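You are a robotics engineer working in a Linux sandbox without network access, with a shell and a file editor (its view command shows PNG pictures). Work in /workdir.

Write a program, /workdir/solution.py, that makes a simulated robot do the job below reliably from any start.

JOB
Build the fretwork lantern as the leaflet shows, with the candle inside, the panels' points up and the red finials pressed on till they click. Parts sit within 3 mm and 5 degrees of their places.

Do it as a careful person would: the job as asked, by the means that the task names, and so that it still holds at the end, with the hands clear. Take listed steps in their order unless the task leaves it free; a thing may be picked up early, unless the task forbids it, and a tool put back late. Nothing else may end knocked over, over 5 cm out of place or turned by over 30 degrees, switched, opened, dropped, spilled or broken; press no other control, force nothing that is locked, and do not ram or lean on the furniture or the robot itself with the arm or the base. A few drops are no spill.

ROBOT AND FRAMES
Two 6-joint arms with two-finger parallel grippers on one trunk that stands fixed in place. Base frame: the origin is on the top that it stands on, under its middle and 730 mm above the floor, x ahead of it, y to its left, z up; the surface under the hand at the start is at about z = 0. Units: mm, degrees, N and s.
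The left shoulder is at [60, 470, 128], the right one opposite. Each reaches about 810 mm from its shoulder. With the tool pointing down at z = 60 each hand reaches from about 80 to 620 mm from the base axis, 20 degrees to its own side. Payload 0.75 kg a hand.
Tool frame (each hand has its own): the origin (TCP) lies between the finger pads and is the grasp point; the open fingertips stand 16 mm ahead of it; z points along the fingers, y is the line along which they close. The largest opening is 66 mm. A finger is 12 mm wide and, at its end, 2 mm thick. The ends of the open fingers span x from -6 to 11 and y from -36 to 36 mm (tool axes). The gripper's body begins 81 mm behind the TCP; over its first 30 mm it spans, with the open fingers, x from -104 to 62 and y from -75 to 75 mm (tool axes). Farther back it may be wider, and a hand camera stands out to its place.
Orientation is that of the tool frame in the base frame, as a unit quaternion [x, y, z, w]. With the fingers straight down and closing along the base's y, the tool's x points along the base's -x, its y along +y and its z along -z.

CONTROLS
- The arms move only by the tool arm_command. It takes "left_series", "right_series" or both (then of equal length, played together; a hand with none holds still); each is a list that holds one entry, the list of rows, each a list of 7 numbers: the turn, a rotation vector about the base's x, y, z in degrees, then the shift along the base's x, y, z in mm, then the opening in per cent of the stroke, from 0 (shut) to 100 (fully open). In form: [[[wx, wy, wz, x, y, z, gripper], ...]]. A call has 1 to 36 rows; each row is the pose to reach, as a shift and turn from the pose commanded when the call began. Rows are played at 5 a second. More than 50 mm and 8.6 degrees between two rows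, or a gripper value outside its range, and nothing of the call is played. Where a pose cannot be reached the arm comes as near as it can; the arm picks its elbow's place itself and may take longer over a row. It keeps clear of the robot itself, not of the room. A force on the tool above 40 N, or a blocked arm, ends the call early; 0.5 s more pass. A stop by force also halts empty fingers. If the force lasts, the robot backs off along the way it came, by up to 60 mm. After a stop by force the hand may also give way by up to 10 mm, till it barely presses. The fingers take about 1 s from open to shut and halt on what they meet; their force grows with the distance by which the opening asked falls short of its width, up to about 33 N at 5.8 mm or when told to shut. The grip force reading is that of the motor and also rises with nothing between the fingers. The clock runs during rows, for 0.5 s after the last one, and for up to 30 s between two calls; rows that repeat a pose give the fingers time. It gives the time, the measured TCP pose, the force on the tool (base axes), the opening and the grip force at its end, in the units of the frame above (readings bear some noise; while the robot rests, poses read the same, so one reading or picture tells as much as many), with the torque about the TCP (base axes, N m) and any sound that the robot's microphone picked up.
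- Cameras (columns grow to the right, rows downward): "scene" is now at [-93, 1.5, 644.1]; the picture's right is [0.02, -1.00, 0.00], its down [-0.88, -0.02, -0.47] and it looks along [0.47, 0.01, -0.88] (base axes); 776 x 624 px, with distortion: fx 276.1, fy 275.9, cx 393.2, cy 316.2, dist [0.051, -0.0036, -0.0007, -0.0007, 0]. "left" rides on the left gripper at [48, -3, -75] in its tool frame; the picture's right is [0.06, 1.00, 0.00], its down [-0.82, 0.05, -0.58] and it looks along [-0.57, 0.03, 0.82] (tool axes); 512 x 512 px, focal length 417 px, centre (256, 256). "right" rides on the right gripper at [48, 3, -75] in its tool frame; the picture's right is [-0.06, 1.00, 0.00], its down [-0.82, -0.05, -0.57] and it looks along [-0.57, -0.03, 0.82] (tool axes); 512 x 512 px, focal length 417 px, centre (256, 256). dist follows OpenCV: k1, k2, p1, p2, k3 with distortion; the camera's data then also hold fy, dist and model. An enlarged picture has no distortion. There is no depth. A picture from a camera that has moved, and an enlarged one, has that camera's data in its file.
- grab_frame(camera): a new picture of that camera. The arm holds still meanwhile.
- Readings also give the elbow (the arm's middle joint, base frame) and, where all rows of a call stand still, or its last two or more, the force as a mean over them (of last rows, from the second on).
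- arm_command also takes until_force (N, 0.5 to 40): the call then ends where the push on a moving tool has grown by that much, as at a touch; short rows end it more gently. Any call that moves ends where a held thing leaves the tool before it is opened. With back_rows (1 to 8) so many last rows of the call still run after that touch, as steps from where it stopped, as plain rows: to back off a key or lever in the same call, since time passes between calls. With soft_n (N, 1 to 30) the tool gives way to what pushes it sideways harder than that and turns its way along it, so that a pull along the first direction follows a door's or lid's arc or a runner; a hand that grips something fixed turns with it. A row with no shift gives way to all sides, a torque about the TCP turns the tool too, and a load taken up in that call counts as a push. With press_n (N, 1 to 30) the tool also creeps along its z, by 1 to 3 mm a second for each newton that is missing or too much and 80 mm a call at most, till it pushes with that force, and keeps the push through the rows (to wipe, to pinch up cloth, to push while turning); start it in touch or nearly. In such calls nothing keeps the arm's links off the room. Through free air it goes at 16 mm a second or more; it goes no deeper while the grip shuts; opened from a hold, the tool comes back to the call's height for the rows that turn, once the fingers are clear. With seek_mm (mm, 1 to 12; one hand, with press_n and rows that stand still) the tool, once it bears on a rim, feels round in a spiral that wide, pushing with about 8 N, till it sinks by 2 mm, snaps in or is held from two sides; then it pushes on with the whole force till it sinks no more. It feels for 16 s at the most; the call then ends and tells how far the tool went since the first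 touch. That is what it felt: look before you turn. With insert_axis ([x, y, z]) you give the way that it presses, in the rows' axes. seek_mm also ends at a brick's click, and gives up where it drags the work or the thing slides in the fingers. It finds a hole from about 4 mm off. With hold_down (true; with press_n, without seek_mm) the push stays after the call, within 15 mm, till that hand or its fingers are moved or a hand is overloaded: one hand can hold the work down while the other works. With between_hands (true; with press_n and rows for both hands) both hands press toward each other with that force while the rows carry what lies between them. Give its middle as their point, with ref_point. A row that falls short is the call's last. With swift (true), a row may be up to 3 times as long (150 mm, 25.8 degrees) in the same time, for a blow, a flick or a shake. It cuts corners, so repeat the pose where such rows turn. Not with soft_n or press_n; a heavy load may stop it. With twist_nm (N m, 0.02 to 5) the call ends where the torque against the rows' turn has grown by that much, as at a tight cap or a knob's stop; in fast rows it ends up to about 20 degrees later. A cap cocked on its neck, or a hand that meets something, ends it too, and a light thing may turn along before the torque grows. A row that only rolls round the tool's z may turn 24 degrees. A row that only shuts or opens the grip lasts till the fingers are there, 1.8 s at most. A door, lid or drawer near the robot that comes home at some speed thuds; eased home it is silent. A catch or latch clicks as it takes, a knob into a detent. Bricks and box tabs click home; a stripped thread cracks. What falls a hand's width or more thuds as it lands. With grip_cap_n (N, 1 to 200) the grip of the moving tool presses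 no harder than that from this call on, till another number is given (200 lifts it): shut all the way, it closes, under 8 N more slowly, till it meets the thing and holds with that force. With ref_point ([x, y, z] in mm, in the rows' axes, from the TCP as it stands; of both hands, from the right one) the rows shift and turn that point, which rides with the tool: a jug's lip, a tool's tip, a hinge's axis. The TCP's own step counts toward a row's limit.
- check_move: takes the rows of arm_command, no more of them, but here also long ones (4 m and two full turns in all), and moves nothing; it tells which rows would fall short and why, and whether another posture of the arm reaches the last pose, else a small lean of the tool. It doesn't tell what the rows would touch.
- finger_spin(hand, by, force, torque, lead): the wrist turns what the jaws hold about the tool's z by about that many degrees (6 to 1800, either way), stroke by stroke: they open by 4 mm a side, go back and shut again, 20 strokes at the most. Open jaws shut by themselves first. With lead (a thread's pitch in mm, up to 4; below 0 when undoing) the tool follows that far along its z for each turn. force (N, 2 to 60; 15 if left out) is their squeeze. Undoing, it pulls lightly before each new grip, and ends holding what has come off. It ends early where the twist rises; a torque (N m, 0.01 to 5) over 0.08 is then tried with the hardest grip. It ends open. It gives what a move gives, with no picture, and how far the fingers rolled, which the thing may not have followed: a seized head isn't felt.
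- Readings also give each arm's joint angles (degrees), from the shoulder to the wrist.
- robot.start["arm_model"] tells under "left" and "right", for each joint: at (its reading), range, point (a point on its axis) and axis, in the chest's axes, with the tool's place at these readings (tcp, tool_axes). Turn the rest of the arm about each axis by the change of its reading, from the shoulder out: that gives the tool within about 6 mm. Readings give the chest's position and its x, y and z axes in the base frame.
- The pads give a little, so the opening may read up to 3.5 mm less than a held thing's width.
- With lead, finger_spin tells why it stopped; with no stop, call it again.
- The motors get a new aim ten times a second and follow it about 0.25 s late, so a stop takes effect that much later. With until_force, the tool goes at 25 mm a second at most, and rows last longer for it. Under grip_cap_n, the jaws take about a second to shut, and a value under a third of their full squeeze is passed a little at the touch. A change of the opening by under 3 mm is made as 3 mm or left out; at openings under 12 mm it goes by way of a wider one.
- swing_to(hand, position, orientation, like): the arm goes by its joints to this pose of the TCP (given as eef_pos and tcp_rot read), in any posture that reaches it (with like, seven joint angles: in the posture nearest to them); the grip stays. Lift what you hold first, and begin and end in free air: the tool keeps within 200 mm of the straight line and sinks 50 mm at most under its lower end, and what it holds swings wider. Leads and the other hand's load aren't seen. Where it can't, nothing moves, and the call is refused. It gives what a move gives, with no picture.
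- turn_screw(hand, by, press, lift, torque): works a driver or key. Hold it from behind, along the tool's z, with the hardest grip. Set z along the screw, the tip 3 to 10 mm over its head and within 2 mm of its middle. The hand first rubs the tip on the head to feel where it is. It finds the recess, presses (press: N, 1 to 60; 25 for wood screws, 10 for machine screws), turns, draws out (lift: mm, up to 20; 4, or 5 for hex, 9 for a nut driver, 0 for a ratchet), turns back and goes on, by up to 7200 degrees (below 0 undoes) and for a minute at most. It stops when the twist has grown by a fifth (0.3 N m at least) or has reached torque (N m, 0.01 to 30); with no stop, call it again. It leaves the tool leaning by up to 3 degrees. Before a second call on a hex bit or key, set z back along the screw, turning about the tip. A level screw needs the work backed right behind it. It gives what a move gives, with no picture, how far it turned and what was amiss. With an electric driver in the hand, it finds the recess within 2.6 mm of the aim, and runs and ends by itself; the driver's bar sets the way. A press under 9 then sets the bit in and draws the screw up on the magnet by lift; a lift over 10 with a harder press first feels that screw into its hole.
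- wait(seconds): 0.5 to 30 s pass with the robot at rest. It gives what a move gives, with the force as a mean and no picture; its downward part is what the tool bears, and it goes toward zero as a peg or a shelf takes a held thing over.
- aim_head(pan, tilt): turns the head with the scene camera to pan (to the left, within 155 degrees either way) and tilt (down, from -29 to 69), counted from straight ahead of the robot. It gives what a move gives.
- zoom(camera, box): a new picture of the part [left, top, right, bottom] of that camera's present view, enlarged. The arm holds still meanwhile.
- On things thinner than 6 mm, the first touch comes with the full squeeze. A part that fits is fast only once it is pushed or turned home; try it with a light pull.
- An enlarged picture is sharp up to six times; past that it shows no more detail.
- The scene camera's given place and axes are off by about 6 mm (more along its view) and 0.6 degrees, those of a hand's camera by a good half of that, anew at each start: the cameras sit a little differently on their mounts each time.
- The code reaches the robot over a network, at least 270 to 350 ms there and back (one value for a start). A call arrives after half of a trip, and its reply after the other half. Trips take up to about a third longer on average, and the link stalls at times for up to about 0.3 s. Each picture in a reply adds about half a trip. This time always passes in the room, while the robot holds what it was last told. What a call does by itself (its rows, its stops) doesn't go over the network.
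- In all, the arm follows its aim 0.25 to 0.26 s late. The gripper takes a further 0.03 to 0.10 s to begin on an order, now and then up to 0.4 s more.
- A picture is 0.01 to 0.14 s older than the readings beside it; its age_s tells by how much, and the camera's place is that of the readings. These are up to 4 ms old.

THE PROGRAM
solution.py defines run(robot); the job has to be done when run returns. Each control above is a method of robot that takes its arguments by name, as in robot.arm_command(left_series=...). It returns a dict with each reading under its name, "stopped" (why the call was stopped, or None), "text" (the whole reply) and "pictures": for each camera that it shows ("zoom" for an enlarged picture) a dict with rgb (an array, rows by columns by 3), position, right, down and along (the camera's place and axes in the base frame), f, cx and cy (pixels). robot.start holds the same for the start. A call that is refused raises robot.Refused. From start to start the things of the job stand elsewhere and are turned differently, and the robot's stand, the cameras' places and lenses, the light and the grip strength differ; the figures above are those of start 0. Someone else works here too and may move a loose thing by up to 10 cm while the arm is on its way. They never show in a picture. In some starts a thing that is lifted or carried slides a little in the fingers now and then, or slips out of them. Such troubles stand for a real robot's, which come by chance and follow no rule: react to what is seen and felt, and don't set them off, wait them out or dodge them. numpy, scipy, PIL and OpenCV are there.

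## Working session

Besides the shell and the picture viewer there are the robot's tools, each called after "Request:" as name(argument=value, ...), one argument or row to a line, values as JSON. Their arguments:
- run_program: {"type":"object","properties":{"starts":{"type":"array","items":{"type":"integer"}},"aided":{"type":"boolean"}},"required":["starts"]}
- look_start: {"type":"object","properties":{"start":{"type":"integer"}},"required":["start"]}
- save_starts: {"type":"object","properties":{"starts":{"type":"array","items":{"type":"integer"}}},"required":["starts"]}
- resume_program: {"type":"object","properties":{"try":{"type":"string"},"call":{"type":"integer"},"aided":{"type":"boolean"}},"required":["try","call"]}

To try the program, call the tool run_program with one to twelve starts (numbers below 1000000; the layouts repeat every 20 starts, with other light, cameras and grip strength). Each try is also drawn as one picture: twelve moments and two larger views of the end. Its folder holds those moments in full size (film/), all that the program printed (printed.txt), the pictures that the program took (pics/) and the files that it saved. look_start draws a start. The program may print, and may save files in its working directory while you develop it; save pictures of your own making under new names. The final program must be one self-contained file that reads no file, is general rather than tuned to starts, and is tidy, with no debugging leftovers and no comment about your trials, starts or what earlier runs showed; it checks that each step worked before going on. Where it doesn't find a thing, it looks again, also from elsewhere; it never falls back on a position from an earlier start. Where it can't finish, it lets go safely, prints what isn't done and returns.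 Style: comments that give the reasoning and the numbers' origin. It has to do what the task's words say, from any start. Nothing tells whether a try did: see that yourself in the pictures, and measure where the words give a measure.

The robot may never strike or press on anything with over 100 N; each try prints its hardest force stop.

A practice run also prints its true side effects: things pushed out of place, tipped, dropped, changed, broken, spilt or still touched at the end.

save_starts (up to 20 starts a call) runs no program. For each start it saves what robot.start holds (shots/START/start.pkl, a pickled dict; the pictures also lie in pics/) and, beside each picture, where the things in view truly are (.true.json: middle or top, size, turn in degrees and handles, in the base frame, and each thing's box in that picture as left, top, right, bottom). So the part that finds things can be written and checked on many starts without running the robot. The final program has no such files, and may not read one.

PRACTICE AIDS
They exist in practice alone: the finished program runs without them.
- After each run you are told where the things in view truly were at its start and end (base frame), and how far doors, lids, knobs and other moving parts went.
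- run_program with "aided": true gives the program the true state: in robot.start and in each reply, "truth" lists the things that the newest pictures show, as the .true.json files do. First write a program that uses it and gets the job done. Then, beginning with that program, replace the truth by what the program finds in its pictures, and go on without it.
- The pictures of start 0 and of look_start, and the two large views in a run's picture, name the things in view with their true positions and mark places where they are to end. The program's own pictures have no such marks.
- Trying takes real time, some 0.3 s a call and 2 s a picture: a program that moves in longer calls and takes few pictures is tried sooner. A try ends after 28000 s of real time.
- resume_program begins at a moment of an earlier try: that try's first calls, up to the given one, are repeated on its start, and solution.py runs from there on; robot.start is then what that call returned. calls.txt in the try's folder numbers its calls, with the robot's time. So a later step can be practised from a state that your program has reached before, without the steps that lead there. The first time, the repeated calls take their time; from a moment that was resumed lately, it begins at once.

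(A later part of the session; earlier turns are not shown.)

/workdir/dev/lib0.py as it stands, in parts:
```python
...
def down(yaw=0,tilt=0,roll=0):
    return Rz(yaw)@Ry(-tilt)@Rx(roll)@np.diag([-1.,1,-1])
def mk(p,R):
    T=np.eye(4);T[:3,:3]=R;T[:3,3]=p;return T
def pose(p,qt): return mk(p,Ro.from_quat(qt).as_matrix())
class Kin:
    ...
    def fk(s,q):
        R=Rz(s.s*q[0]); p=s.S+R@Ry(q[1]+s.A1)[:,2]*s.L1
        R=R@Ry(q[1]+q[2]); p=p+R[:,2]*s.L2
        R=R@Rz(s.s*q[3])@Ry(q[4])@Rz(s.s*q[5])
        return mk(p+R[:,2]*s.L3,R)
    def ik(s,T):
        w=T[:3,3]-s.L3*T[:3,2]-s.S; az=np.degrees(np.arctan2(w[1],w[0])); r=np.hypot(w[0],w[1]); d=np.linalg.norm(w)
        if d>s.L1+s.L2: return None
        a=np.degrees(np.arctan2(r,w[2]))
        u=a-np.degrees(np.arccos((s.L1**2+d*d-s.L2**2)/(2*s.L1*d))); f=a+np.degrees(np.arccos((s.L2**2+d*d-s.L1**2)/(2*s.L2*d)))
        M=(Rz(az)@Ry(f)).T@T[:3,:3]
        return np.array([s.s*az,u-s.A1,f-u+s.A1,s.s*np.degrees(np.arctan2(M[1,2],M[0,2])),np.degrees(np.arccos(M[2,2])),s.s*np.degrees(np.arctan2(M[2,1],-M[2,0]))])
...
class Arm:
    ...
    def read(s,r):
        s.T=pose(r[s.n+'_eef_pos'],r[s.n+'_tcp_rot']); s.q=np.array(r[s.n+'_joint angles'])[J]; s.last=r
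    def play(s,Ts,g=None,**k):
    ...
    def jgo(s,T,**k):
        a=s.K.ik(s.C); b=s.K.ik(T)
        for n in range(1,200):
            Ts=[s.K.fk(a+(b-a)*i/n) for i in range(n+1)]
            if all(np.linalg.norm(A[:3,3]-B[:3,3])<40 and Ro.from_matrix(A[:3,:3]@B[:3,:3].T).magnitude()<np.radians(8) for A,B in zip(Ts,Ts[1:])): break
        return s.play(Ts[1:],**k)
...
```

View /tmp/a.png

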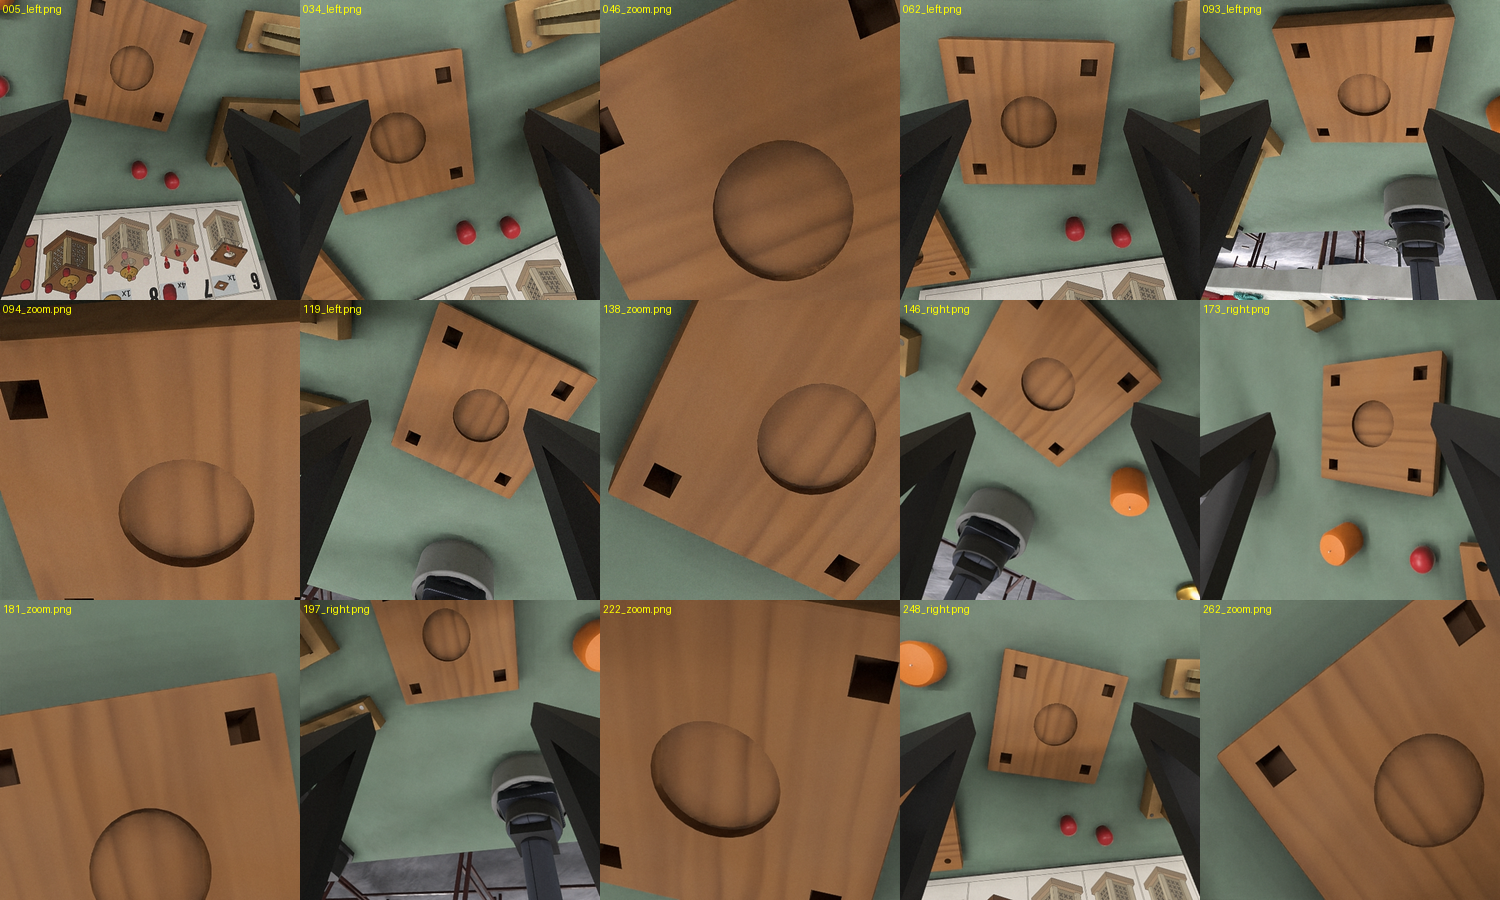

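```bash
mkdir -p /workdir/src; cd /workdir; cat > src/a_geom.py <<'EOF'
import itertools
import re

import cv2
import numpy as np
from scipy.spatial import ConvexHull
from scipy.spatial.transform import Rotation

# ----------------------------------------------------------------------------
# Geometry. Poses are 4x4 matrices; lengths are mm and angles degrees.
# ----------------------------------------------------------------------------
UP = np.array([0.0, 0.0, 1.0])


def rot_x(a):
    c, s = np.cos(np.radians(a)), np.sin(np.radians(a))
    return np.array([[1.0, 0, 0], [0, c, -s], [0, s, c]])


def rot_y(a):
    c, s = np.cos(np.radians(a)), np.sin(np.radians(a))
    return np.array([[c, 0, s], [0, 1.0, 0], [-s, 0, c]])


def rot_z(a):
    c, s = np.cos(np.radians(a)), np.sin(np.radians(a))
    return np.array([[c, -s, 0], [s, c, 0], [0, 0, 1.0]])


def from_rotvec(v):
    return cv2.Rodrigues(np.radians(np.asarray(v, float)))[0]


def to_rotvec(R):
    return Rotation.from_matrix(R).as_rotvec(degrees=True)


def frame(p=(0, 0, 0), R=None):
    T = np.eye(4)
    T[:3, 3] = p
    if R is not None:
        T[:3, :3] = R
    return T


def inv(T):
    return frame(-T[:3, :3].T @ T[:3, 3], T[:3, :3].T)


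def apply(T, points):
    return np.asarray(points, float) @ T[:3, :3].T + T[:3, 3]


def shifted(T, d):
    return frame(T[:3, 3] + d, T[:3, :3])


def nudged(T, d):
    """T shifted by d[:3] and turned about its own origin by the rotation vector d[3:]."""
    return frame(T[:3, 3] + d[:3], from_rotvec(d[3:]) @ T[:3, :3])


def difference(A, B):
    """The d for which nudged(B, d) is A."""
    return np.r_[A[:3, 3] - B[:3, 3], to_rotvec(A[:3, :3] @ B[:3, :3].T)]


def norm(v):
    return float(np.linalg.norm(v))


def unit(v):
    return np.asarray(v, float) / np.maximum(np.linalg.norm(v, axis=-1, keepdims=True), 1e-9)


def wrap(a, period=360.0):
    return (a + period / 2) % period - period / 2


def yaw_of(T):
    return float(np.degrees(np.arctan2(T[1, 0] - T[0, 1], T[0, 0] + T[1, 1])))


def tilt_of(T):
    return float(np.degrees(np.arccos(np.clip(T[2, 2], -1, 1))))


def upright(T):
    """T with its tilt taken out."""
    return frame(T[:3, 3], rot_z(yaw_of(T)))


def pointing(yaw, lean=0.0, roll=0.0):
    """Tool axes with the fingers down and the hand's camera looking towards the bearing yaw;
    with lean the fingers point ahead along that bearing."""
    return rot_z(yaw) @ rot_y(-lean) @ rot_x(roll) @ np.diag([-1.0, 1.0, -1.0])

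EOF
cat > src/b_shape.py <<'EOF'

# ----------------------------------------------------------------------------
# Shapes: the edges that a camera can see of a part, and the solids that hide things.
# ----------------------------------------------------------------------------
class Solid:
    """A convex body, given by its corners."""

    def __init__(self, corners):
        self.corners = np.asarray(corners, float)
        planes = ConvexHull(self.corners).equations
        self.planes = planes[np.unique(planes.round(4), axis=0, return_index=True)[1]]

    def hides(self, eye, points, margin):
        """Which points lie behind the body, grown by margin, as seen from eye."""
        start = self.planes[:, :3] @ eye + self.planes[:, 3] - margin
        slope = (points - eye) @ self.planes[:, :3].T
        slope[np.abs(slope) < 1e-9] = 1e-9
        t = -start / slope
        enter = np.where(slope < 0, t, 0).max(axis=1)
        leave = np.where(slope > 0, t, 1).min(axis=1)
        return (enter < leave) & (enter < 1)

    def distance(self, points):
        """A lower bound on each point's distance from the body; below zero inside."""
        return (points @ self.planes[:, :3].T + self.planes[:, 3]).max(axis=1)


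def box(x, y, z):
    return Solid(list(itertools.product(x, y, z)))


def ring(radius, z, centre=(0, 0), n=12):
    a = np.arange(n) * 2 * np.pi / n
    return np.c_[centre[0] + radius * np.cos(a), centre[1] + radius * np.sin(a), np.full(n, float(z))]


class Shape:
    """Points along a part's edges, each with the edge's direction and its kind.

    An edge has the material on its left, seen from outside the part. Kind RIM says that the
    other side is a hole, which is the darker side; kind EDGE says nothing about the sides.
    """
    EDGE, RIM = 0, 1

    def __init__(self):
        self.samples = np.zeros((0, 9))     # point, direction, kind, weight, tag
        self.turned = []                    # (profile, pose) of round surfaces, which show outlines
        self.solids = []                    # (solid, pose)

    def _add(self, points, directions, kind, weight, tag):
        extra = np.tile([kind, weight, tag], (len(points), 1))
        self.samples = np.vstack([self.samples, np.c_[points, directions, extra]])

    def line(self, a, b, step=3.0, kind=EDGE, weight=1.0, tag=0):
        a, b = np.array(a, float), np.array(b, float)
        n = max(1, round(norm(b - a) / step))
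        t = (np.arange(n)[:, None] + 1.0) / (n + 1.0)
        self._add(a + t * (b - a), np.tile(unit(b - a), (n, 1)), kind, weight, tag)

    def outline(self, corners, z, **how):
        for a, b in zip(corners, corners[1:] + corners[:1]):
            self.line((*a, z), (*b, z), **how)

    def circle(self, radius, z, centre=(0, 0), step=3.0, kind=EDGE, weight=1.0, tag=0):
        points = ring(radius, z, centre, max(8, round(2 * np.pi * radius / step)))
        along = unit(np.cross(UP, points - (*centre, z)))
        self._add(points, -along if kind == self.RIM else along, kind, weight, tag)

    def lathe(self, profile, solid=True):
        """A surface of revolution about z through the (radius, z) pairs of profile."""
        self.turned.append((np.array(profile, float), np.eye(4)))
        if solid:
            self.add_solid(Solid(np.vstack([ring(r, z, n=16) for r, z in profile])))

    def add_solid(self, solid):
        self.solids.append((solid, np.eye(4)))

    def joined(self, other, T):
        """This shape together with another one at the pose T in it."""
        both = Shape()
        moved = other.samples.copy()
        moved[:, :3] = apply(T, moved[:, :3])
        moved[:, 3:6] = moved[:, 3:6] @ T[:3, :3].T
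        both.samples = np.vstack([self.samples, moved])
        both.turned = self.turned + [(p, T @ P) for p, P in other.turned]
        both.solids = self.solids + [(s, T @ P) for s, P in other.solids]
        return both

    def placed(self, T):
        return [(s, T @ P) for s, P in self.solids]

    def seen_from(self, eye):
        """The samples, with the outlines that the round surfaces show from eye (in the part's frame)."""
        rows = [self.samples]
        for profile, P in self.turned:
            e = apply(inv(P), eye)
            bearing, far = np.arctan2(e[1], e[0]), max(np.hypot(e[0], e[1]), 1e-6)
            for (r0, z0), (r1, z1) in zip(profile, profile[1:]):
                length = np.hypot(r1 - r0, z1 - z0)
                n_r, n_z = (z1 - z0) / length, (r0 - r1) / length
                # The outline is the line of the cone where its normal is square to the line of sight.
                c = (n_r * r0 + n_z * (z0 - e[2])) / (n_r * far) if abs(n_r) > 1e-6 else 2.0
                if abs(c) < 0.98:
                    n = max(1, round(length / 2.0))
                    t = (np.arange(n)[:, None] + 0.5) / n
                    for a in (bearing - np.arccos(c), bearing + np.arccos(c)):
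                        ends = apply(P, [[r * np.cos(a), r * np.sin(a), z] for r, z in ((r0, z0), (r1, z1))])
                        rest = np.r_[unit(ends[1] - ends[0]), self.EDGE, 1.0, 0]
                        rows.append(np.c_[ends[0] + t * (ends[1] - ends[0]), np.tile(rest, (n, 1))])
        return np.vstack(rows)


def hidden(eye, points, solids, margin):
    out = np.zeros(len(points), bool)
    for solid, T in solids:
        back = inv(T)
        out |= solid.hides(apply(back, eye), apply(back, points), margin)
    return out


def square(half, centre=(0, 0)):
    return [(centre[0] + half * i, centre[1] + half * j) for i, j in ((1, 1), (-1, 1), (-1, -1), (1, -1))]

EOF
cat > src/d_fit.py <<'EOF'

# ----------------------------------------------------------------------------
# Pictures, and fitting a shape's edges to them.
# ----------------------------------------------------------------------------
class View:
    """A picture without distortion, and the pose of its camera (x right, y down, z along)."""

    def __init__(self, picture):
        self.rgb = picture["rgb"]
        self.smooth = cv2.GaussianBlur(self.rgb.astype(np.float32), (0, 0), 0.7)
        axes = np.c_[picture["right"], picture["down"], picture["along"]]
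        self.pose = frame(picture["position"], Rotation.from_matrix(axes).as_matrix())
        self.f = picture["f"]
        # The given centre counts from the picture's corner, array indices from the first pixel's middle.
        self.centre = np.array([picture["cx"], picture["cy"]]) - 0.5
        self.size = np.array(self.rgb.shape[1::-1])
        self.screens = []       # solids in front of everything: the hand's own fingers

    @property
    def eye(self):
        return self.pose[:3, 3]

    def project(self, points):
        c = apply(inv(self.pose), points)
        return self.centre + self.f * c[..., :2] / np.maximum(c[..., 2:], 1e-3)

    def ray(self, pixel):
        xy = (np.asarray(pixel, float) - self.centre) / self.f
        return np.concatenate([xy, np.ones_like(xy[..., :1])], axis=-1) @ self.pose[:3, :3].T

    def on_level(self, pixel, z):
        d = self.ray(pixel)
        return self.eye + d * (z - self.eye[2]) / np.minimum(d[..., 2:], -1e-3)

    def shows(self, points, border=3):
        uv = self.project(points)
        return ((uv > border) & (uv < self.size - 1 - border)).all(axis=-1)

    def colours(self, uv):
        uv = np.asarray(uv, np.float32)
        grid = uv.reshape(uv.shape[0], -1, 2)
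        out = cv2.remap(self.smooth, grid[..., 0], grid[..., 1], cv2.INTER_LINEAR, borderMode=cv2.BORDER_REPLICATE)
        return out.reshape(*uv.shape[:-1], 3)


def warmth(rgb):
    """Every part of the kit is redder than it is blue; the table, the leaflet and the robot are not."""
    return (rgb[..., 0] - rgb[..., 2]) / (rgb[..., 0] + rgb[..., 2] + 12.0)


class Matches:
    """For each visible edge sample of a shape: the likeliest picture edges along its normal."""
    PEAKS = 4

    def __init__(self, view, shape, T, others, spread):
        rows = shape.seen_from(apply(inv(T), view.eye))
        points = apply(T, rows[:, :3])
        along = view.project(points + 0.01 * rows[:, 3:6] @ T[:3, :3].T) - view.project(points)
        depth = (points - view.eye) @ view.pose[:3, 2]
        keep = view.shows(points) & (depth > 10)
        keep &= np.linalg.norm(along, axis=1) * depth / (0.01 * view.f) > 0.08     # not seen end-on
        keep[keep] = ~(hidden(view.eye, points[keep], shape.placed(T), -0.12)
                       | hidden(view.eye, points[keep], others, 0.4)
                       | hidden(view.eye, points[keep], view.screens, 0.0))
        self.rows, self.points, depth = rows[keep], points[keep], depth[keep]
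        self.count = len(self.rows)
        if not self.count:
            return
        along = unit(along[keep])
        self.normal = np.c_[-along[:, 1], along[:, 0]]      # to the edge's right, away from the material
        self.uv = view.project(self.points)
        self.scale = view.f / depth                         # pixels per mm
        slant = ((self.uv - view.centre) / view.f * self.normal).sum(axis=1)
        pull = np.c_[self.normal, -slant] @ view.pose[:3, :3].T * self.scale[:, None]
        self.jacobian = np.c_[pull, np.radians(np.cross(self.points - T[:3, 3], pull))]
        self.doubt = np.sqrt(((self.jacobian @ spread) ** 2).sum(axis=1))
        self._find_peaks(view, along, int(np.clip(2.5 * np.percentile(self.doubt, 90) + 4, 5, 90)))

    def _find_peaks(self, view, along, reach):
        steps = np.arange(-reach - 2, reach + 3, dtype=float)
        line = self.uv[:, None] + steps[None, :, None] * self.normal[:, None]
        profile = sum(view.colours(line + k * along[:, None]) for k in (-1.5, 0, 1.5)) / 3
        change = (profile[:, 2:] - profile[:, :-2]) / 2
        steep = np.linalg.norm(change, axis=2)
        before, here, after = steep[:, :-2], steep[:, 1:-1], steep[:, 2:]
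        inner, outer = profile[:, :-4], profile[:, 4:]
        # Contrast is taken relative to the brightness; 4 % a pixel is about what wood grain gives.
        contrast = here / (np.linalg.norm(profile[:, 2:-2], axis=2) + 40)
        strength = contrast ** 2 / (contrast ** 2 + 0.035 ** 2)
        strength *= (here > before) & (here >= after)
        strength *= np.maximum(warmth(inner), warmth(outer)) > 0.07
        strength *= (self.rows[:, 6, None] != Shape.RIM) | (outer.sum(axis=2) < inner.sum(axis=2))
        inside = ((line[:, 2:-2] > 1) & (line[:, 2:-2] < view.size - 2)).all(axis=2)
        strength *= inside
        offset = steps[2:-2] + 0.5 * (before - after) / np.minimum(before - 2 * here + after, -1e-6) * (strength > 0)
        near = np.exp(-0.5 * (offset / (2 * self.doubt[:, None] + 3)) ** 2)
        best = np.argsort(-strength * near, axis=1)[:, :self.PEAKS]
        self.offset = np.take_along_axis(offset, best, axis=1)
        self.strength = np.take_along_axis(strength, best, axis=1)


class Fit:
    """A fitted pose, its covariance, and the share of the visible edges that were found in the picture."""

    def __init__(self, pose, covariance, support, count):
        self.pose, self.covariance, self.support, self.count = pose, covariance, support, count

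    @property
    def sigma(self):
        return np.sqrt(np.diag(self.covariance))


def fit_pose(views, shape, guess, sigma, others=(), tries=1500):
    """The pose near guess at which the shape's edges lie on the pictures' edges.

    sigma says how far off the guess may be: six standard deviations (shift, turn) or a covariance.
    Many poses drawn from that spread are scored first, since a part's edges run close beside
    one another and a plain descent would settle on the wrong one.
    """
    prior = np.diag(np.square(sigma, dtype=float)) if np.ndim(sigma) == 1 else np.array(sigma)
    stiffness, root = np.linalg.inv(prior), np.linalg.cholesky(prior)
    rng = np.random.default_rng(0)
    T, result = guess, Fit(guess, prior, 0.0, 0)
    for share, draws in ((1.0, tries), (0.35, tries // 3), (0.08, 0), (0.02, 0)):
        found = [m for m in (Matches(v, shape, T, others, share * root) for v in views) if m.count]
        if sum(m.count for m in found) < 6:
            return Fit(guess, prior, 0.0, 0)
        J, offset, strength, doubt, scale, rows = (
            np.concatenate([getattr(m, k) for m in found])
            for k in ("jacobian", "offset", "strength", "doubt", "scale", "rows"))
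        weight = rows[:, 7]
        sharp = np.hypot(0.55, 0.1 * scale)         # pixels: blur, and 0.1 mm for the model
        moved = difference(T, guess)

        def agreement(d, width):
            miss = offset - (d @ J.T)[..., None]
            return strength * np.exp(-0.5 * (miss / width[:, None]) ** 2)

        def score(d, width):
            far = np.einsum("...i,ij,...j", d + moved, stiffness, d + moved)
            return agreement(d, width).max(axis=-1) @ weight - 0.004 * weight.sum() * far

        def descend(d, widths):
            for width in widths:
                agree = agreement(d, width)
                total = agree.sum(axis=1)
                target = (agree * offset).sum(axis=1) / (total + 1e-9)
                # Neighbouring samples share their errors, so about three count as one.
                w = weight * total / (total + 0.3) / width ** 2 / 3
                H = J.T @ (J * w[:, None]) + stiffness
                d = np.linalg.solve(H, J.T @ (w * target) - stiffness @ moved)
            return d, H

        starts = np.zeros((1, 6))
        if draws:
            drawn = (rng.standard_normal((draws, 6)) @ (share * root).T).astype(np.float32)
            marks = np.concatenate([score(part, np.hypot(sharp, 0.25 * doubt))
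                                    for part in np.array_split(drawn, 1 + draws // 200)])
            starts = np.vstack([starts, drawn[np.argsort(-marks)[:10]]])
        widths = [np.hypot(sharp, k * doubt) for k in (0.25, 0.25, 0.15, 0.1, 0.05, 0, 0, 0)]
        d, H = max((descend(d, widths) for d in starts), key=lambda r: score(r[0], sharp))
        T = nudged(T, d)
        hits = (np.abs(offset - (J @ d)[:, None]) < 2 * sharp[:, None]) & (strength > 0.25)
        result = Fit(T, np.linalg.inv(H), float(hits.any(axis=1) @ weight / weight.sum()), len(weight))
    return result

EOF
cat > dev/load.py <<'EOF'
import glob,os,pickle,time,sys
for _f in sorted(glob.glob('/workdir/src/*.py')):
    exec(compile(open(_f).read(),_f,'exec'))
np.set_printoptions(precision=2,suppress=True,linewidth=200)
def draw(view,items,scale=2,others=()):
    im=cv2.resize(view.rgb,None,fx=scale,fy=scale,interpolation=cv2.INTER_CUBIC)
    for k,(shape,T) in enumerate(items):
        oth=list(others)+[s for j,(sh,P) in enumerate(items) if j!=k for s in sh.placed(P)]
        m=Matches(view,shape,T,oth,np.eye(6)*1e-3)
        if not m.count: continue
        hit=((np.abs(m.offset)<2*np.hypot(.55,.1*m.scale)[:,None])&(m.strength>.25)).any(axis=1)
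        for u,h in zip(m.uv,hit):
            cv2.circle(im,tuple(int(v) for v in np.round(((u+.5)*scale-.5)*16)),int(16*max(1,scale*.6)),(0,255,255) if h else (255,0,255),-1,cv2.LINE_AA,4)
    return im
def save(name,ims,cols=3):
    if not isinstance(ims,list): ims=[ims]
    h=max(i.shape[0] for i in ims); w=max(i.shape[1] for i in ims); cols=min(cols,len(ims))
    W=np.zeros((h*((len(ims)+cols-1)//cols),w*cols,3),np.uint8)
    for k,i in enumerate(ims): W[k//cols*h:k//cols*h+i.shape[0],k%cols*w:k%cols*w+i.shape[1]]=i
    cv2.imwrite(name,W[...,::-1])
def resid(view,shape,T,others=()):
    """mean residual (mm, outward +) by tag"""
    m=Matches(view,shape,T,others,np.eye(6)*.15)
    out={}
    k=np.argmax(m.strength*np.exp(-.5*(m.offset/m.scale[:,None]/.8)**2),axis=1)
    o=m.offset[np.arange(m.count),k]/m.scale; s=m.strength[np.arange(m.count),k]
    for t in np.unique(m.rows[:,8]):
        sel=(m.rows[:,8]==t)&(s>.3)&(np.abs(o)<1.5)
        if sel.sum()>2: out[int(t)]=round(float(np.median(o[sel])),2)
    return out
EOF
cat > /tmp/a.py <<'EOF'
exec(open('/workdir/dev/load.py').read())
def foot(P=48,M=6.3,R=23.5):
    s=Shape()
    s.outline(square(64),22,tag=1); s.outline(square(64),0,weight=.3,step=6,tag=2)
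    for c in square(P):
        pts=square(M,c)[::-1]
        for a,b in zip(pts,pts[1:]+pts[:1]):
            mid=(np.array(a)+b)/2
            s.line((*a,22),(*b,22),step=1.5,kind=1,tag=3 if np.abs(mid).max()>P+1 else 4)
    s.circle(R,22,kind=1,tag=5)
    s.add_solid(box((-64,64),(-64,64),(0,22)))
    return s
log=pickle.load(open('/workdir/runs/008_start0/log.pkl','rb'))
F=foot(); T0=frame((220,24,0),rot_z(168)); ims=[]
for e in log:
    if e[0]=='pic':
        v=View(e[2])
        if v.f<500 and len(ims)>5: continue
        t=time.time(); r=fit_pose([v],F,T0,[8,8,5,2,2,3])
        print(e[1],round(v.f),difference(r.pose,T0),round(r.support,2),r.count,r.sigma,resid(v,F,r.pose),round(time.time()-t,2))
        ims.append(draw(v,[(F,r.pose)],1))
save('/tmp/a.png',ims,4)
EOF
python3 /tmp/a.py
```

```text
left 417 [ 4.77 -8.25 -6.15 -1.22 -0.57  0.81] 0.61 309 [0.16 0.13 0.37 0.37 0.35 0.13] {1: -0.01, 3: 1.46, 4: -1.16, 5: -0.25} 0.06
left 417 [ 4.97 -7.19 -2.91 -0.87 -0.59  0.8 ] 0.71 370 [0.14 0.11 0.26 0.27 0.17 0.1 ] {1: 0.01, 2: -0.02, 3: 1.15, 4: -1.17, 5: -0.2} 0.08
left 417 [ 1.24 -7.19 -4.95 -0.35 -1.66  1.13] 0.74 312 [0.17 0.17 0.32 0.18 0.22 0.14] {1: 0.01, 2: 0.03, 3: 1.21, 4: -0.73, 5: -0.2} 0.06
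left 417 [ 0.12 -5.53 -6.39 -1.2  -1.19  1.05] 0.68 293 [0.14 0.11 0.29 0.3  0.23 0.13] {1: -0.01, 2: 0.15, 3: 1.36, 4: -1.08, 5: -0.21} 0.06
left 417 [-0.22 -6.96 -5.76 -0.93 -1.28  0.33] 0.63 345 [0.1  0.08 0.23 0.28 0.25 0.08] {1: -0.01, 3: 1.39, 4: -1.15, 5: -0.13} 0.07
left 417 [ 0.47 -8.58 -5.61 -0.75 -1.3   0.54] 0.6 295 [0.11 0.1  0.24 0.22 0.29 0.1 ] {1: -0.03, 3: 1.43, 4: -1.1, 5: -0.2} 0.06
left 1067 [ 0.29 -8.09 -3.93 -1.03 -1.78  2.75] 0.76 93 [0.2  0.14 0.29 0.41 0.52 0.1 ] {1: -0.21, 4: 0.03, 5: -0.02} 0.03
left 1067 [-1.46 -5.91 -5.9  -1.53 -0.75  1.32] 0.8 121 [0.31 0.16 0.34 0.23 0.23 0.12] {1: -0.02, 2: -0.27, 4: 0.67, 5: -0.11} 0.03
left 1067 [ 0.75 -7.57 -4.79 -0.81 -1.78  0.95] 0.71 205 [0.16 0.08 0.29 0.14 0.18 0.08] {1: -0.04, 2: 0.27, 3: 1.26, 4: -1.07, 5: -0.19} 0.05
right 1067 [-2.81  2.8   1.14  1.18  0.58  0.53] 0.07 122 [0.72 0.71 1.92 1.11 1.75 0.76] {4: 0.02} 0.04
right 1067 [  6.5  -11.37   1.77  -0.89   0.52   2.86] 0.39 97 [0.84 0.19 0.7  0.54 1.09 0.13] {1: 0.02, 3: 0.94, 4: -0.01, 5: 0.22} 0.04
right 1067 [ 4.4  -5.41 -1.05 -0.06 -0.01  0.36] 0.23 152 [0.31 0.39 0.9  1.45 1.   0.27] {1: -0.0, 4: -0.01} 0.05
```

View /tmp/a.png

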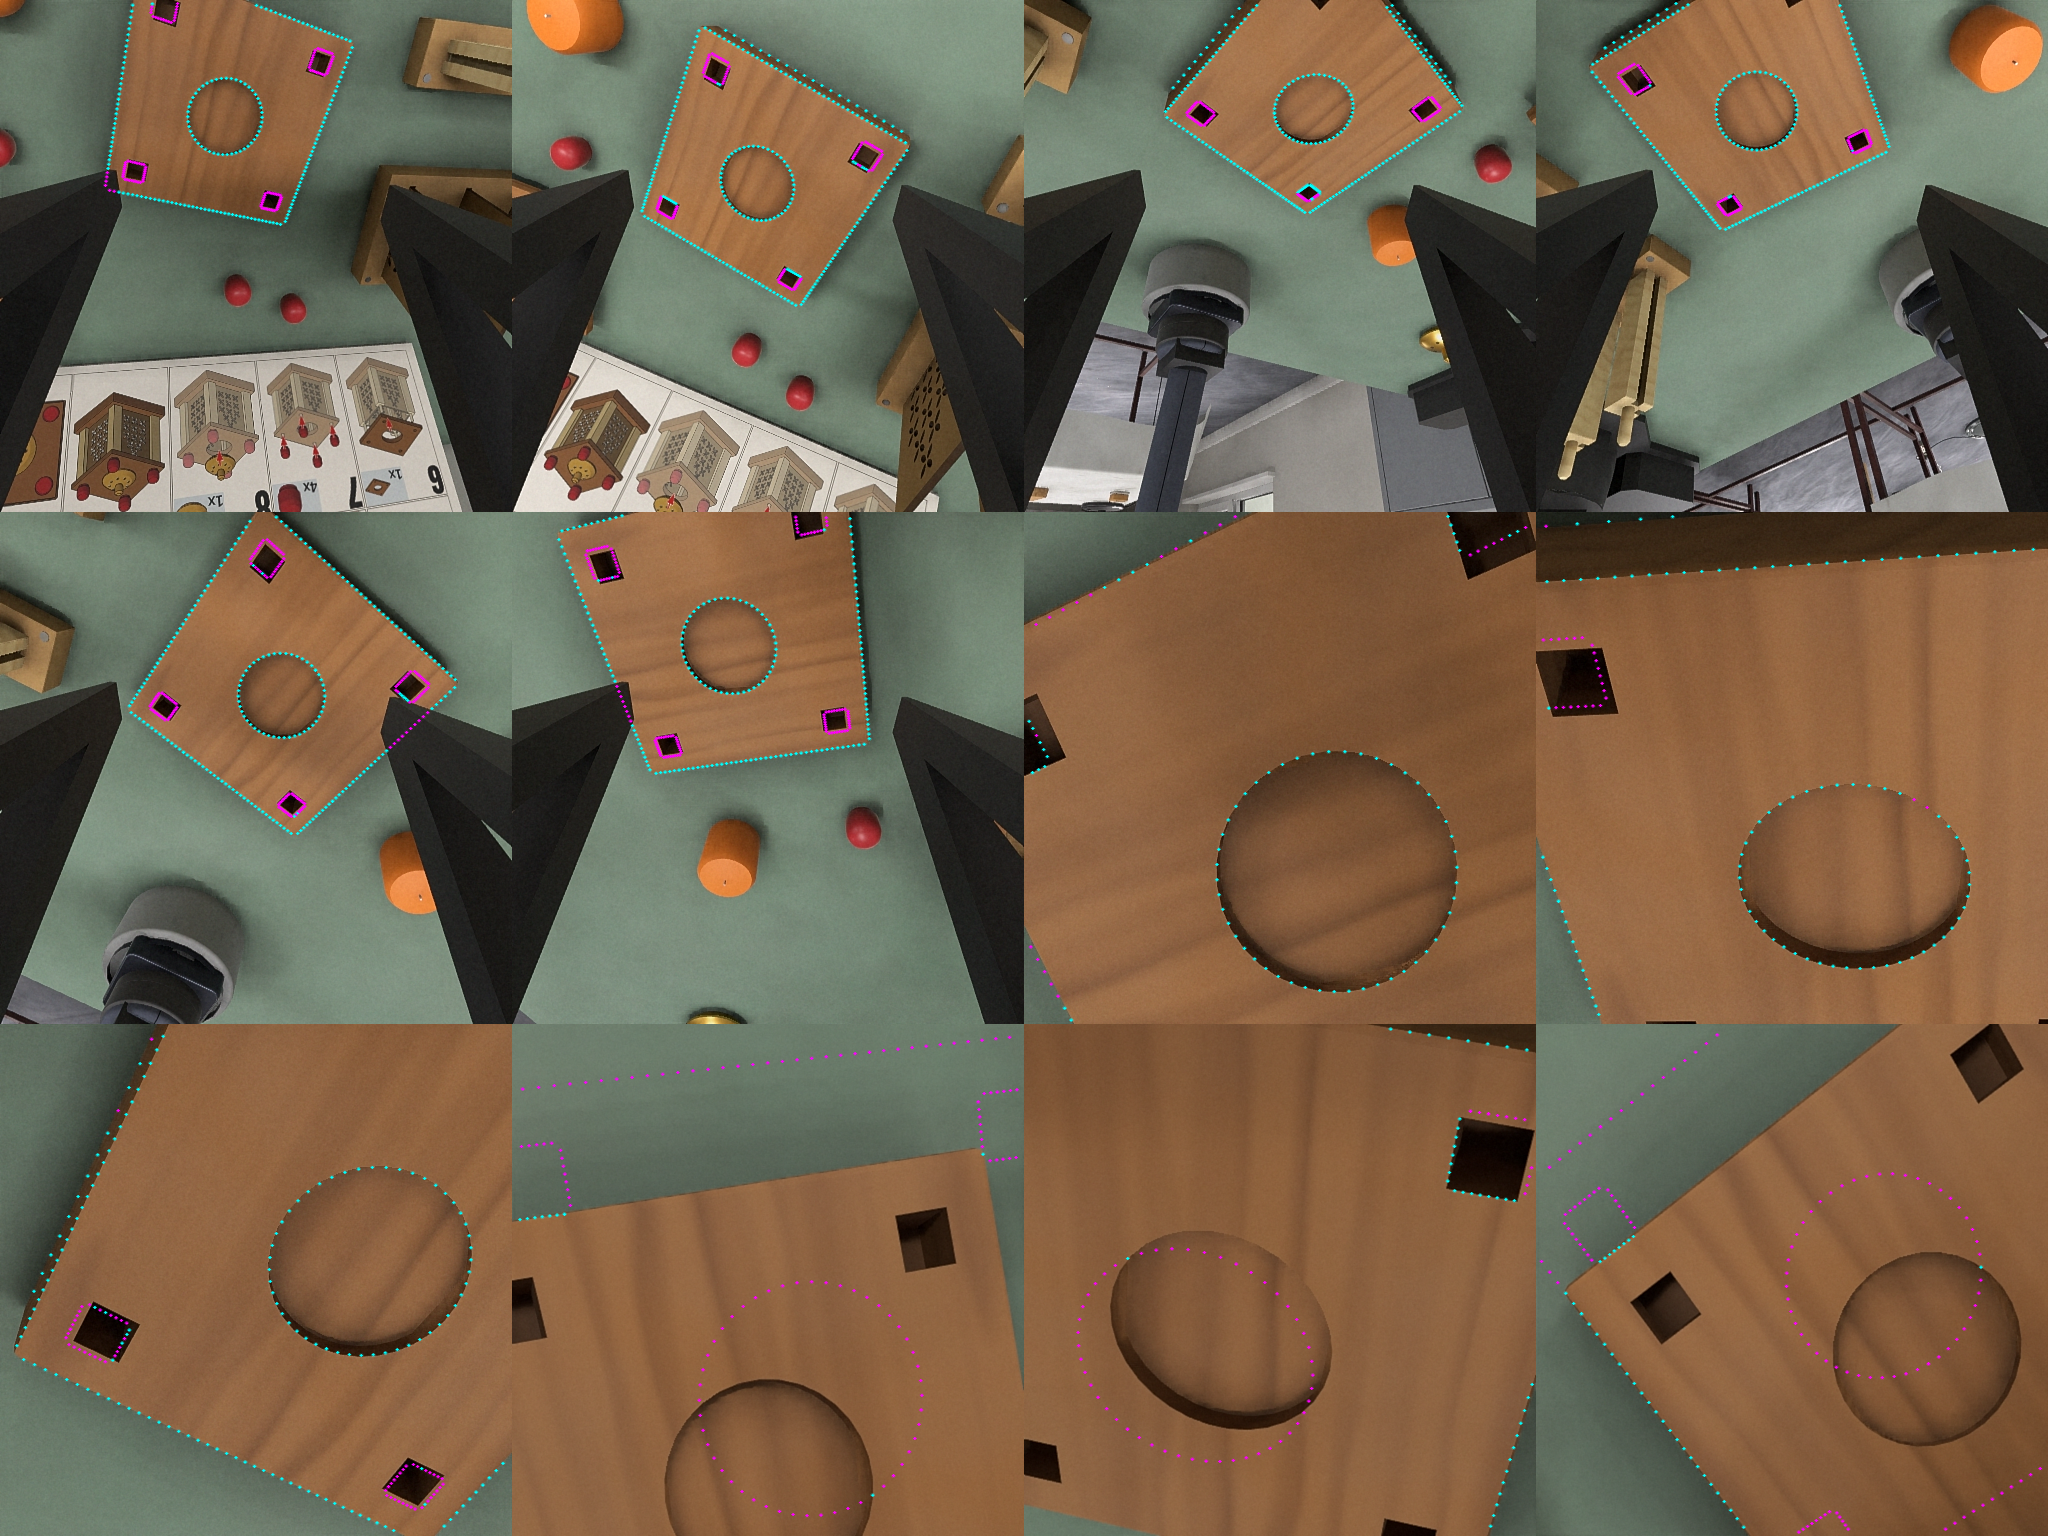

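```bash
cd /workdir; cat > /tmp/a.py <<'EOF'
exec(open('/workdir/dev/load.py').read())
def foot(P=46.5,M=6.25,R=23.5):
    s=Shape()
    s.outline(square(64),22,tag=1); s.outline(square(64),0,weight=.3,step=6,tag=2)
    for c in square(P):
        pts=square(M,c)[::-1]
        for a,b in zip(pts,pts[1:]+pts[:1]):
            mid=(np.array(a)+b)/2
            s.line((*a,22),(*b,22),step=1.5,kind=1,tag=3 if np.abs(mid).max()>P+1 else 4)
    s.circle(R,22,kind=1,tag=5)
    s.add_solid(box((-64,64),(-64,64),(0,22)))
    return s
def cov(view,T,pos,ang):
    r=T[:3,3]-view.eye; K=np.radians(np.array([[0,r[2],-r[1]],[-r[2],0,r[0]],[r[1],-r[0],0]]))
    A=np.block([[np.eye(3)*pos,K*ang],[np.zeros((3,3)),np.eye(3)*ang]]); return A@A.T
F=foot(); out={}
for s in (0,3,6):
    log=pickle.load(open(f'/workdir/runs/008_start{s}/log.pkl','rb'))
    rows=[]; res=[]
    for e in log:
        if e[0]=='pic':
            v=View(e[2]); tr=[t for t in e[3] if 'foot' in t['name']][0]; T0=frame(tr['centre'][:2]+[0],rot_z(tr['yaw']))
            if v.f>500:
                r=fit_pose([v],F,last,[.5,.5,.5,.3,.3,.3]); print('zoom',round(r.support,2),difference(r.pose,last),resid(v,F,r.pose)); continue
            r=fit_pose([v],F,T0,cov(v,T0,6,3),tries=4000)
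            r=fit_pose([v],F,r.pose,cov(v,T0,2,1))
            last=r.pose
            if r.support<.8: print(s,e[1],difference(r.pose,T0),round(r.support,2)); continue
            res.append([resid(v,F,r.pose).get(k,np.nan) for k in range(1,6)])
            rows.append(dict(arm=e[1],cam_read=v.pose,cam_foot=inv(r.pose)@v.pose,T0=T0,reply=e[4],C=e[5]))
    print(s,len(rows),np.nanmedian(res,axis=0)); out[s]=rows
pickle.dump(out,open('/tmp/cal.pkl','wb'))
EOF
python3 /tmp/a.py
```

```text
zoom 0.99 [ 0.1  -0.07  0.48 -0.29 -0.05  0.04] {1: -0.03, 4: -0.03, 5: -0.17}
zoom 0.95 [-0.09 -0.14  0.34  0.01  0.43  0.26] {1: -0.02, 2: -0.06, 3: 0.19, 4: -0.04, 5: -0.07}
zoom 0.98 [ 0.09 -0.13  0.3  -0.19 -0.19  0.03] {1: -0.05, 2: 0.43, 3: 0.02, 4: 0.13, 5: -0.21}
zoom 1.0 [ 0.06  0.11 -0.06 -0.06 -0.27  0.02] {1: -0.04, 3: 0.12, 4: 0.04, 5: -0.18}
zoom 0.95 [ 0.13 -0.03  0.38 -0.1   0.05 -0.05] {1: -0.03, 3: 0.15, 4: 0.0, 5: -0.13}
zoom 1.0 [ 0.12  0.06  0.2  -0.07 -0.33  0.02] {1: 0.02, 3: 0.16, 4: 0.01, 5: -0.17}
0 72 [-0.02  0.16  0.17  0.13 -0.18]
zoom 1.0 [-0.03 -0.04  0.18  0.07  0.12 -0.11] {1: -0.06, 4: -0.09, 5: -0.19}
zoom 0.98 [-0.01 -0.    0.38 -0.19 -0.1   0.07] {1: 0.04, 2: 0.12, 3: 0.24, 4: -0.07, 5: -0.13}
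zoom 0.98 [ 0.04 -0.11  0.12 -0.33  0.03  0.03] {1: 0.01, 2: 0.48, 3: 0.12, 4: -0.01, 5: -0.18}
zoom 0.99 [ 0.11  0.08  0.22  0.19 -0.25 -0.08] {1: 0.04, 2: 0.24, 3: 0.18, 4: 0.0, 5: -0.16}
zoom 1.0 [ 0.02  0.07  0.97  0.01  0.15 -0.23] {1: -0.23, 5: -0.12}
zoom 1.0 [ 0.21  0.01  0.44  0.2  -0.25 -0.08] {1: -0.12, 5: -0.14}
3 72 [-0.01  0.08  0.2   0.15 -0.15]
zoom 0.99 [ 0.11 -0.    0.35 -0.17 -0.08  0.09] {1: 0.05, 2: 0.12, 3: 0.24, 4: -0.02, 5: -0.12}
zoom 0.95 [ 0.07  0.15 -0.08 -0.37  0.13  0.06] {1: -0.05, 3: 0.0, 4: 0.1, 5: -0.17}
zoom 0.97 [ 0.07 -0.11  0.01 -0.33  0.17 -0.01] {1: 0.02, 2: 0.56, 3: 0.17, 4: 0.01, 5: -0.19}
zoom 1.0 [ 0.16 -0.03  0.26 -0.02 -0.22  0.03] {1: -0.05, 3: 0.15, 4: 0.15, 5: -0.17}
zoom 0.91 [ 0.04  0.15  0.12  0.01 -0.18 -0.04] {1: -0.07, 2: 0.3, 3: 0.04, 4: 0.24, 5: -0.16}
zoom 0.95 [-0.06 -0.02 -0.14  0.02  0.02  0.01] {1: -0.07, 3: -0.01, 4: 0.34, 5: -0.16}
6 72 [ 0.   -0.03  0.32  0.22 -0.12]
```

```bash
cd /workdir; cat > /tmp/b.py <<'EOF'
exec(open('/workdir/dev/load.py').read())
sys.path.insert(0,'/workdir/dev')
import lib0
from scipy.optimize import least_squares
out=pickle.load(open('/tmp/cal.pkl','rb'))
def axes(K,q):
    R=rot_z(K.s*q[0]); A=[K.s*UP,R[:,1],R[:,1]]; e=K.S+R@rot_y(q[1]+K.A1)[:,2]*K.L1
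    R=R@rot_y(q[1]+q[2]); w=e+R[:,2]*K.L2; A.append(K.s*R[:,2]); R=R@rot_z(K.s*q[3]); A.append(R[:,1]); R=R@rot_y(q[4]); A.append(K.s*R[:,2])
    return np.array(A),np.array([K.S,K.S,e,w,w,w])
def torque(K,q):
    A,P=axes(K,q); T=K.fk(q)
    ms=[(1,.8,(P[1]+P[2])/2),(2,.75,(P[2]+P[3])/2),(5,.9,apply(T,[-8,0,-115]))]
    tau=np.zeros(6)
    for j,m,c in ms:
        for i in range(j+1): tau[i]+=A[i]@np.cross((c-P[i])/1000,[0,0,-9.81*m])
    return tau
for s,rows in out.items():
  for arm in ('left','right'):
    K=lib0.Kin(arm); rs=[r for r in rows if r['arm']==arm]
    Tr=[lib0.pose(r['reply'][arm+'_eef_pos'],r['reply'][arm+'_tcp_rot']) for r in rs]
    Ms=[inv(T)@r['cam_read'] for T,r in zip(Tr,rs)]
    M=nudged(Ms[0],np.mean([difference(m,Ms[0]) for m in Ms],axis=0))
    Q=[K.ik(r['cam_read']@inv(M)) for r in rs]; tau=np.array([torque(K,q) for q in Q])
    E=np.array([K.ik(r['C'])-q for r,q in zip(rs,Q)]); E-=E.mean(0); sg=np.clip(E/np.array([.2,.4,.3,.1,.1,.2]),-1,1)
    def res(x,mode):
        Tf=nudged(rs[0]['T0'],np.r_[x[12:15],0,0,x[15]]); Mx=nudged(M,x[6:12]); o=[]
        for r,q,t,g in zip(rs,Q,tau,sg):
            dq=x[:6].copy()
            if mode>=1: dq+=x[16:22]*t
            if mode>=2: dq+=x[22:28]*g
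            if mode>=3: dq+=x[28:34]*np.tanh(t/.03)
            d=difference(K.fk(q+dq)@Mx@inv(r['cam_foot']),Tf); o.append(d*[1,1,1,3,3,3])
        return np.r_[np.ravel(o),x[:6]/3,x[6:9]/3,x[9:12]/.4,x[12:16]/.5,x[16:]/2]
    print('==',s,arm,'M',M[:3,3], 'Msd',np.std([difference(m,M) for m in Ms],axis=0))
    for mode in (0,1,2,3):
        r=least_squares(res,np.zeros(34),args=(mode,)); x=r.x
        print(mode,'rms',r.fun[:6*len(rs)].reshape(-1,6).std(0)/[1,1,1,3,3,3])
        if mode in(0,3): print('   off',x[:6],'mount',x[6:12],'foot',x[12:16],*(('\n   k',x[16:22],'drive',x[22:28],'play',x[28:34]) if mode else ()))
print(tau[:5])
EOF
python3 /tmp/b.py
```

```text
== 0 left M [ 48.04  -2.78 -74.35] Msd [0.41 0.61 0.2  0.05 0.05 0.05]
0 rms [0.16 0.21 0.29 0.1  0.09 0.04]
   off [-0.43  0.2  -0.56  0.5   1.69 -0.47] mount [ 4.02  0.74 -3.39  0.06 -0.25 -0.01] foot [-0.11  0.07 -0.04  0.64]
1 rms [0.17 0.21 0.29 0.09 0.09 0.03]
2 rms [0.18 0.2  0.27 0.09 0.09 0.03]
3 rms [0.17 0.18 0.27 0.09 0.08 0.02]
   off [-0.43  0.1  -0.53  0.5   1.6  -0.5 ] mount [ 4.06  0.78 -3.84  0.08 -0.26 -0.01] foot [-0.1   0.05 -0.    0.61] 
   k [ 0.    0.01  0.08  0.15 -0.21  0.  ] drive [0.01 0.02 0.02 0.01 0.02 0.02] play [ 0.    0.05 -0.24 -0.04 -0.   -0.08]
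== 0 right M [ 48.11   2.9  -74.75] Msd [0.37 0.33 0.2  0.06 0.05 0.05]
0 rms [0.61 0.37 0.69 0.09 0.1  0.05]
   off [-1.44 -0.98  1.14  5.1  -1.15 -0.82] mount [ 3.11  0.13 -0.78  0.47  0.45 -0.01] foot [0.71 1.85 0.35 1.01]
1 rms [0.44 0.26 0.31 0.12 0.17 0.05]
2 rms [0.44 0.26 0.29 0.12 0.16 0.05]
3 rms [0.43 0.26 0.29 0.13 0.16 0.05]
   off [-1.5  -1.85  1.41  5.2  -1.24 -0.56] mount [ 2.88  0.03  1.21  0.43  0.47 -0.01] foot [0.3  0.7  0.21 0.68] 
   k [-0.    0.15 -0.1   0.9   0.23  0.01] drive [ 0.02 -0.01 -0.02  0.01 -0.01  0.02] play [ 0.   -0.82  0.63  0.01 -0.03 -0.02]
== 3 left M [ 47.97  -2.91 -74.34] Msd [0.54 0.52 0.2  0.09 0.12 0.06]
0 rms [0.2  0.38 0.42 0.13 0.11 0.05]
   off [ 1.58  0.85 -0.73 -3.78 -0.48 -3.1 ] mount [ 0.12 -0.92 -4.73 -0.21  0.07  0.07] foot [-0.36  1.08 -0.17 -0.44]
1 rms [0.16 0.33 0.27 0.11 0.13 0.04]
2 rms [0.15 0.32 0.27 0.11 0.13 0.04]
3 rms [0.15 0.33 0.27 0.11 0.13 0.03]
   off [ 1.58  0.93 -1.19 -3.79 -0.65 -3.11] mount [ 0.24 -1.   -6.3  -0.21  0.08  0.07] foot [-0.11  0.46 -0.08 -0.45] 
   k [-0.   -0.04  0.26 -0.74 -0.56 -0.01] drive [-0.01 -0.    0.01 -0.    0.02  0.  ] play [-0.    0.41 -0.53  0.   -0.01 -0.09]
== 3 right M [ 47.89   2.73 -74.6 ] Msd [0.36 0.4  0.17 0.09 0.11 0.05]
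0 rms [0.27 0.29 0.34 0.09 0.08 0.04]
   off [-0.12  0.49 -0.72 -1.72  2.24 -2.83] mount [-1.36  2.    0.55  0.02 -0.11 -0.08] foot [-0.28 -0.7  -0.16 -0.4 ]
1 rms [0.19 0.28 0.32 0.09 0.07 0.03]
2 rms [0.19 0.26 0.29 0.08 0.07 0.03]
3 rms [0.19 0.26 0.29 0.08 0.07 0.03]
   off [-0.1   0.74 -0.4  -1.79  2.18 -2.9 ] mount [-1.23  2.1  -0.75  0.04 -0.12 -0.08] foot [-0.12 -0.25 -0.07 -0.31] 
   k [-0.   -0.05 -0.07 -0.64 -0.19  0.02] drive [-0.01 -0.02 -0.01 -0.01  0.01 -0.01] play [ 0.    0.33 -0.18  0.01  0.02 -0.04]
== 6 left M [ 47.79  -2.89 -74.34] Msd [0.6  0.47 0.22 0.06 0.07 0.05]
0 rms [0.16 0.24 0.34 0.12 0.1  0.05]
   off [ 1.48  0.27 -0.37 -3.43 -0.79  1.08] mount [ 1.07 -1.61 -5.75 -0.13 -0.39  0.  ] foot [-0.11  0.59 -0.11 -0.45]
1 rms [0.15 0.22 0.33 0.1  0.1  0.05]
2 rms [0.14 0.22 0.32 0.1  0.1  0.05]
3 rms [0.15 0.22 0.33 0.1  0.1  0.04]
   off [ 1.49  0.23 -1.1  -3.45 -0.89  1.09] mount [ 1.14 -1.59 -6.48 -0.13 -0.38  0.  ] foot [-0.04  0.35 -0.06 -0.44] 
   k [ 0.    0.    0.34 -0.15 -0.46 -0.01] drive [ 0.01 -0.   -0.    0.    0.    0.03] play [ 0.    0.1  -0.49 -0.03 -0.   -0.09]
== 6 right M [ 47.89   3.03 -74.63] Msd [0.4  0.42 0.15 0.07 0.07 0.05]
0 rms [0.34 0.24 0.4  0.11 0.11 0.05]
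   off [ 0.17 -0.46  0.52  1.42 -2.2  -0.62] mount [-2.15 -0.19 -2.76 -0.    0.06 -0.01] foot [0.33 1.01 0.21 0.65]
1 rms [0.26 0.19 0.25 0.13 0.13 0.05]
2 rms [0.26 0.19 0.24 0.13 0.13 0.05]
3 rms [0.26 0.19 0.23 0.13 0.13 0.05]
   off [ 0.11 -0.87  1.01  1.54 -2.18 -0.56] mount [-2.33 -0.26 -1.11 -0.01  0.08 -0.01] foot [0.15 0.36 0.08 0.54] 
   k [-0.    0.06 -0.19  0.74  0.56 -0.02] drive [ 0.   -0.   -0.01 -0.01 -0.02 -0.02] play [ 0.   -0.39  0.45 -0.   -0.02 -0.03]
[[ 0.    8.27  3.74 -0.15 -0.   -0.01]
 [ 0.    8.28  3.67 -0.04 -0.03  0.  ]
 [ 0.    8.31  3.69 -0.09 -0.01  0.  ]
 [ 0.    8.27  3.78 -0.16  0.03 -0.01]
 [ 0.    7.35  3.74 -0.25  0.02 -0.01]]
```

```bash
cd /workdir
cat > solution.py <<'EOF'
import sys,re; sys.path.insert(0,'/workdir/dev')
from lib0 import *
def run(robot):
    log=[]
    L=Arm(robot,'left',log); R=Arm(robot,'right',log)
    rng=np.random.default_rng(1); data=[]
    R.jgo(mk([300,-330,250],down(0)))
    for p in ([250,50,200],[300,350,220]):
        L.jgo(mk(p,down(0)))
        q0=L.K.ik(L.C); D=np.array([.35,.65,.5,.25,.15,.35])
        for i in range(110):
            q=L.K.ik(L.T)
            qc=q+rng.uniform(-2.2,2.2,6)*D+0.2*(q0-q)
            r=L.play([L.K.fk(qc)])
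            data.append((qc,q,L.K.ik(L.T),L.q,r['clock'],r['left_wrist_force'],r['left_torque']))
            if i%10==9:
                for k in range(3):
                    q=L.K.ik(L.T); r=L.play([L.K.fk(qc)])
                    data.append((qc,q,L.K.ik(L.T),L.q,r['clock'],r['left_wrist_force'],r['left_torque']))
    pickle.dump(data,open('data.pkl','wb'))
EOF
```

```text
(no output)
```

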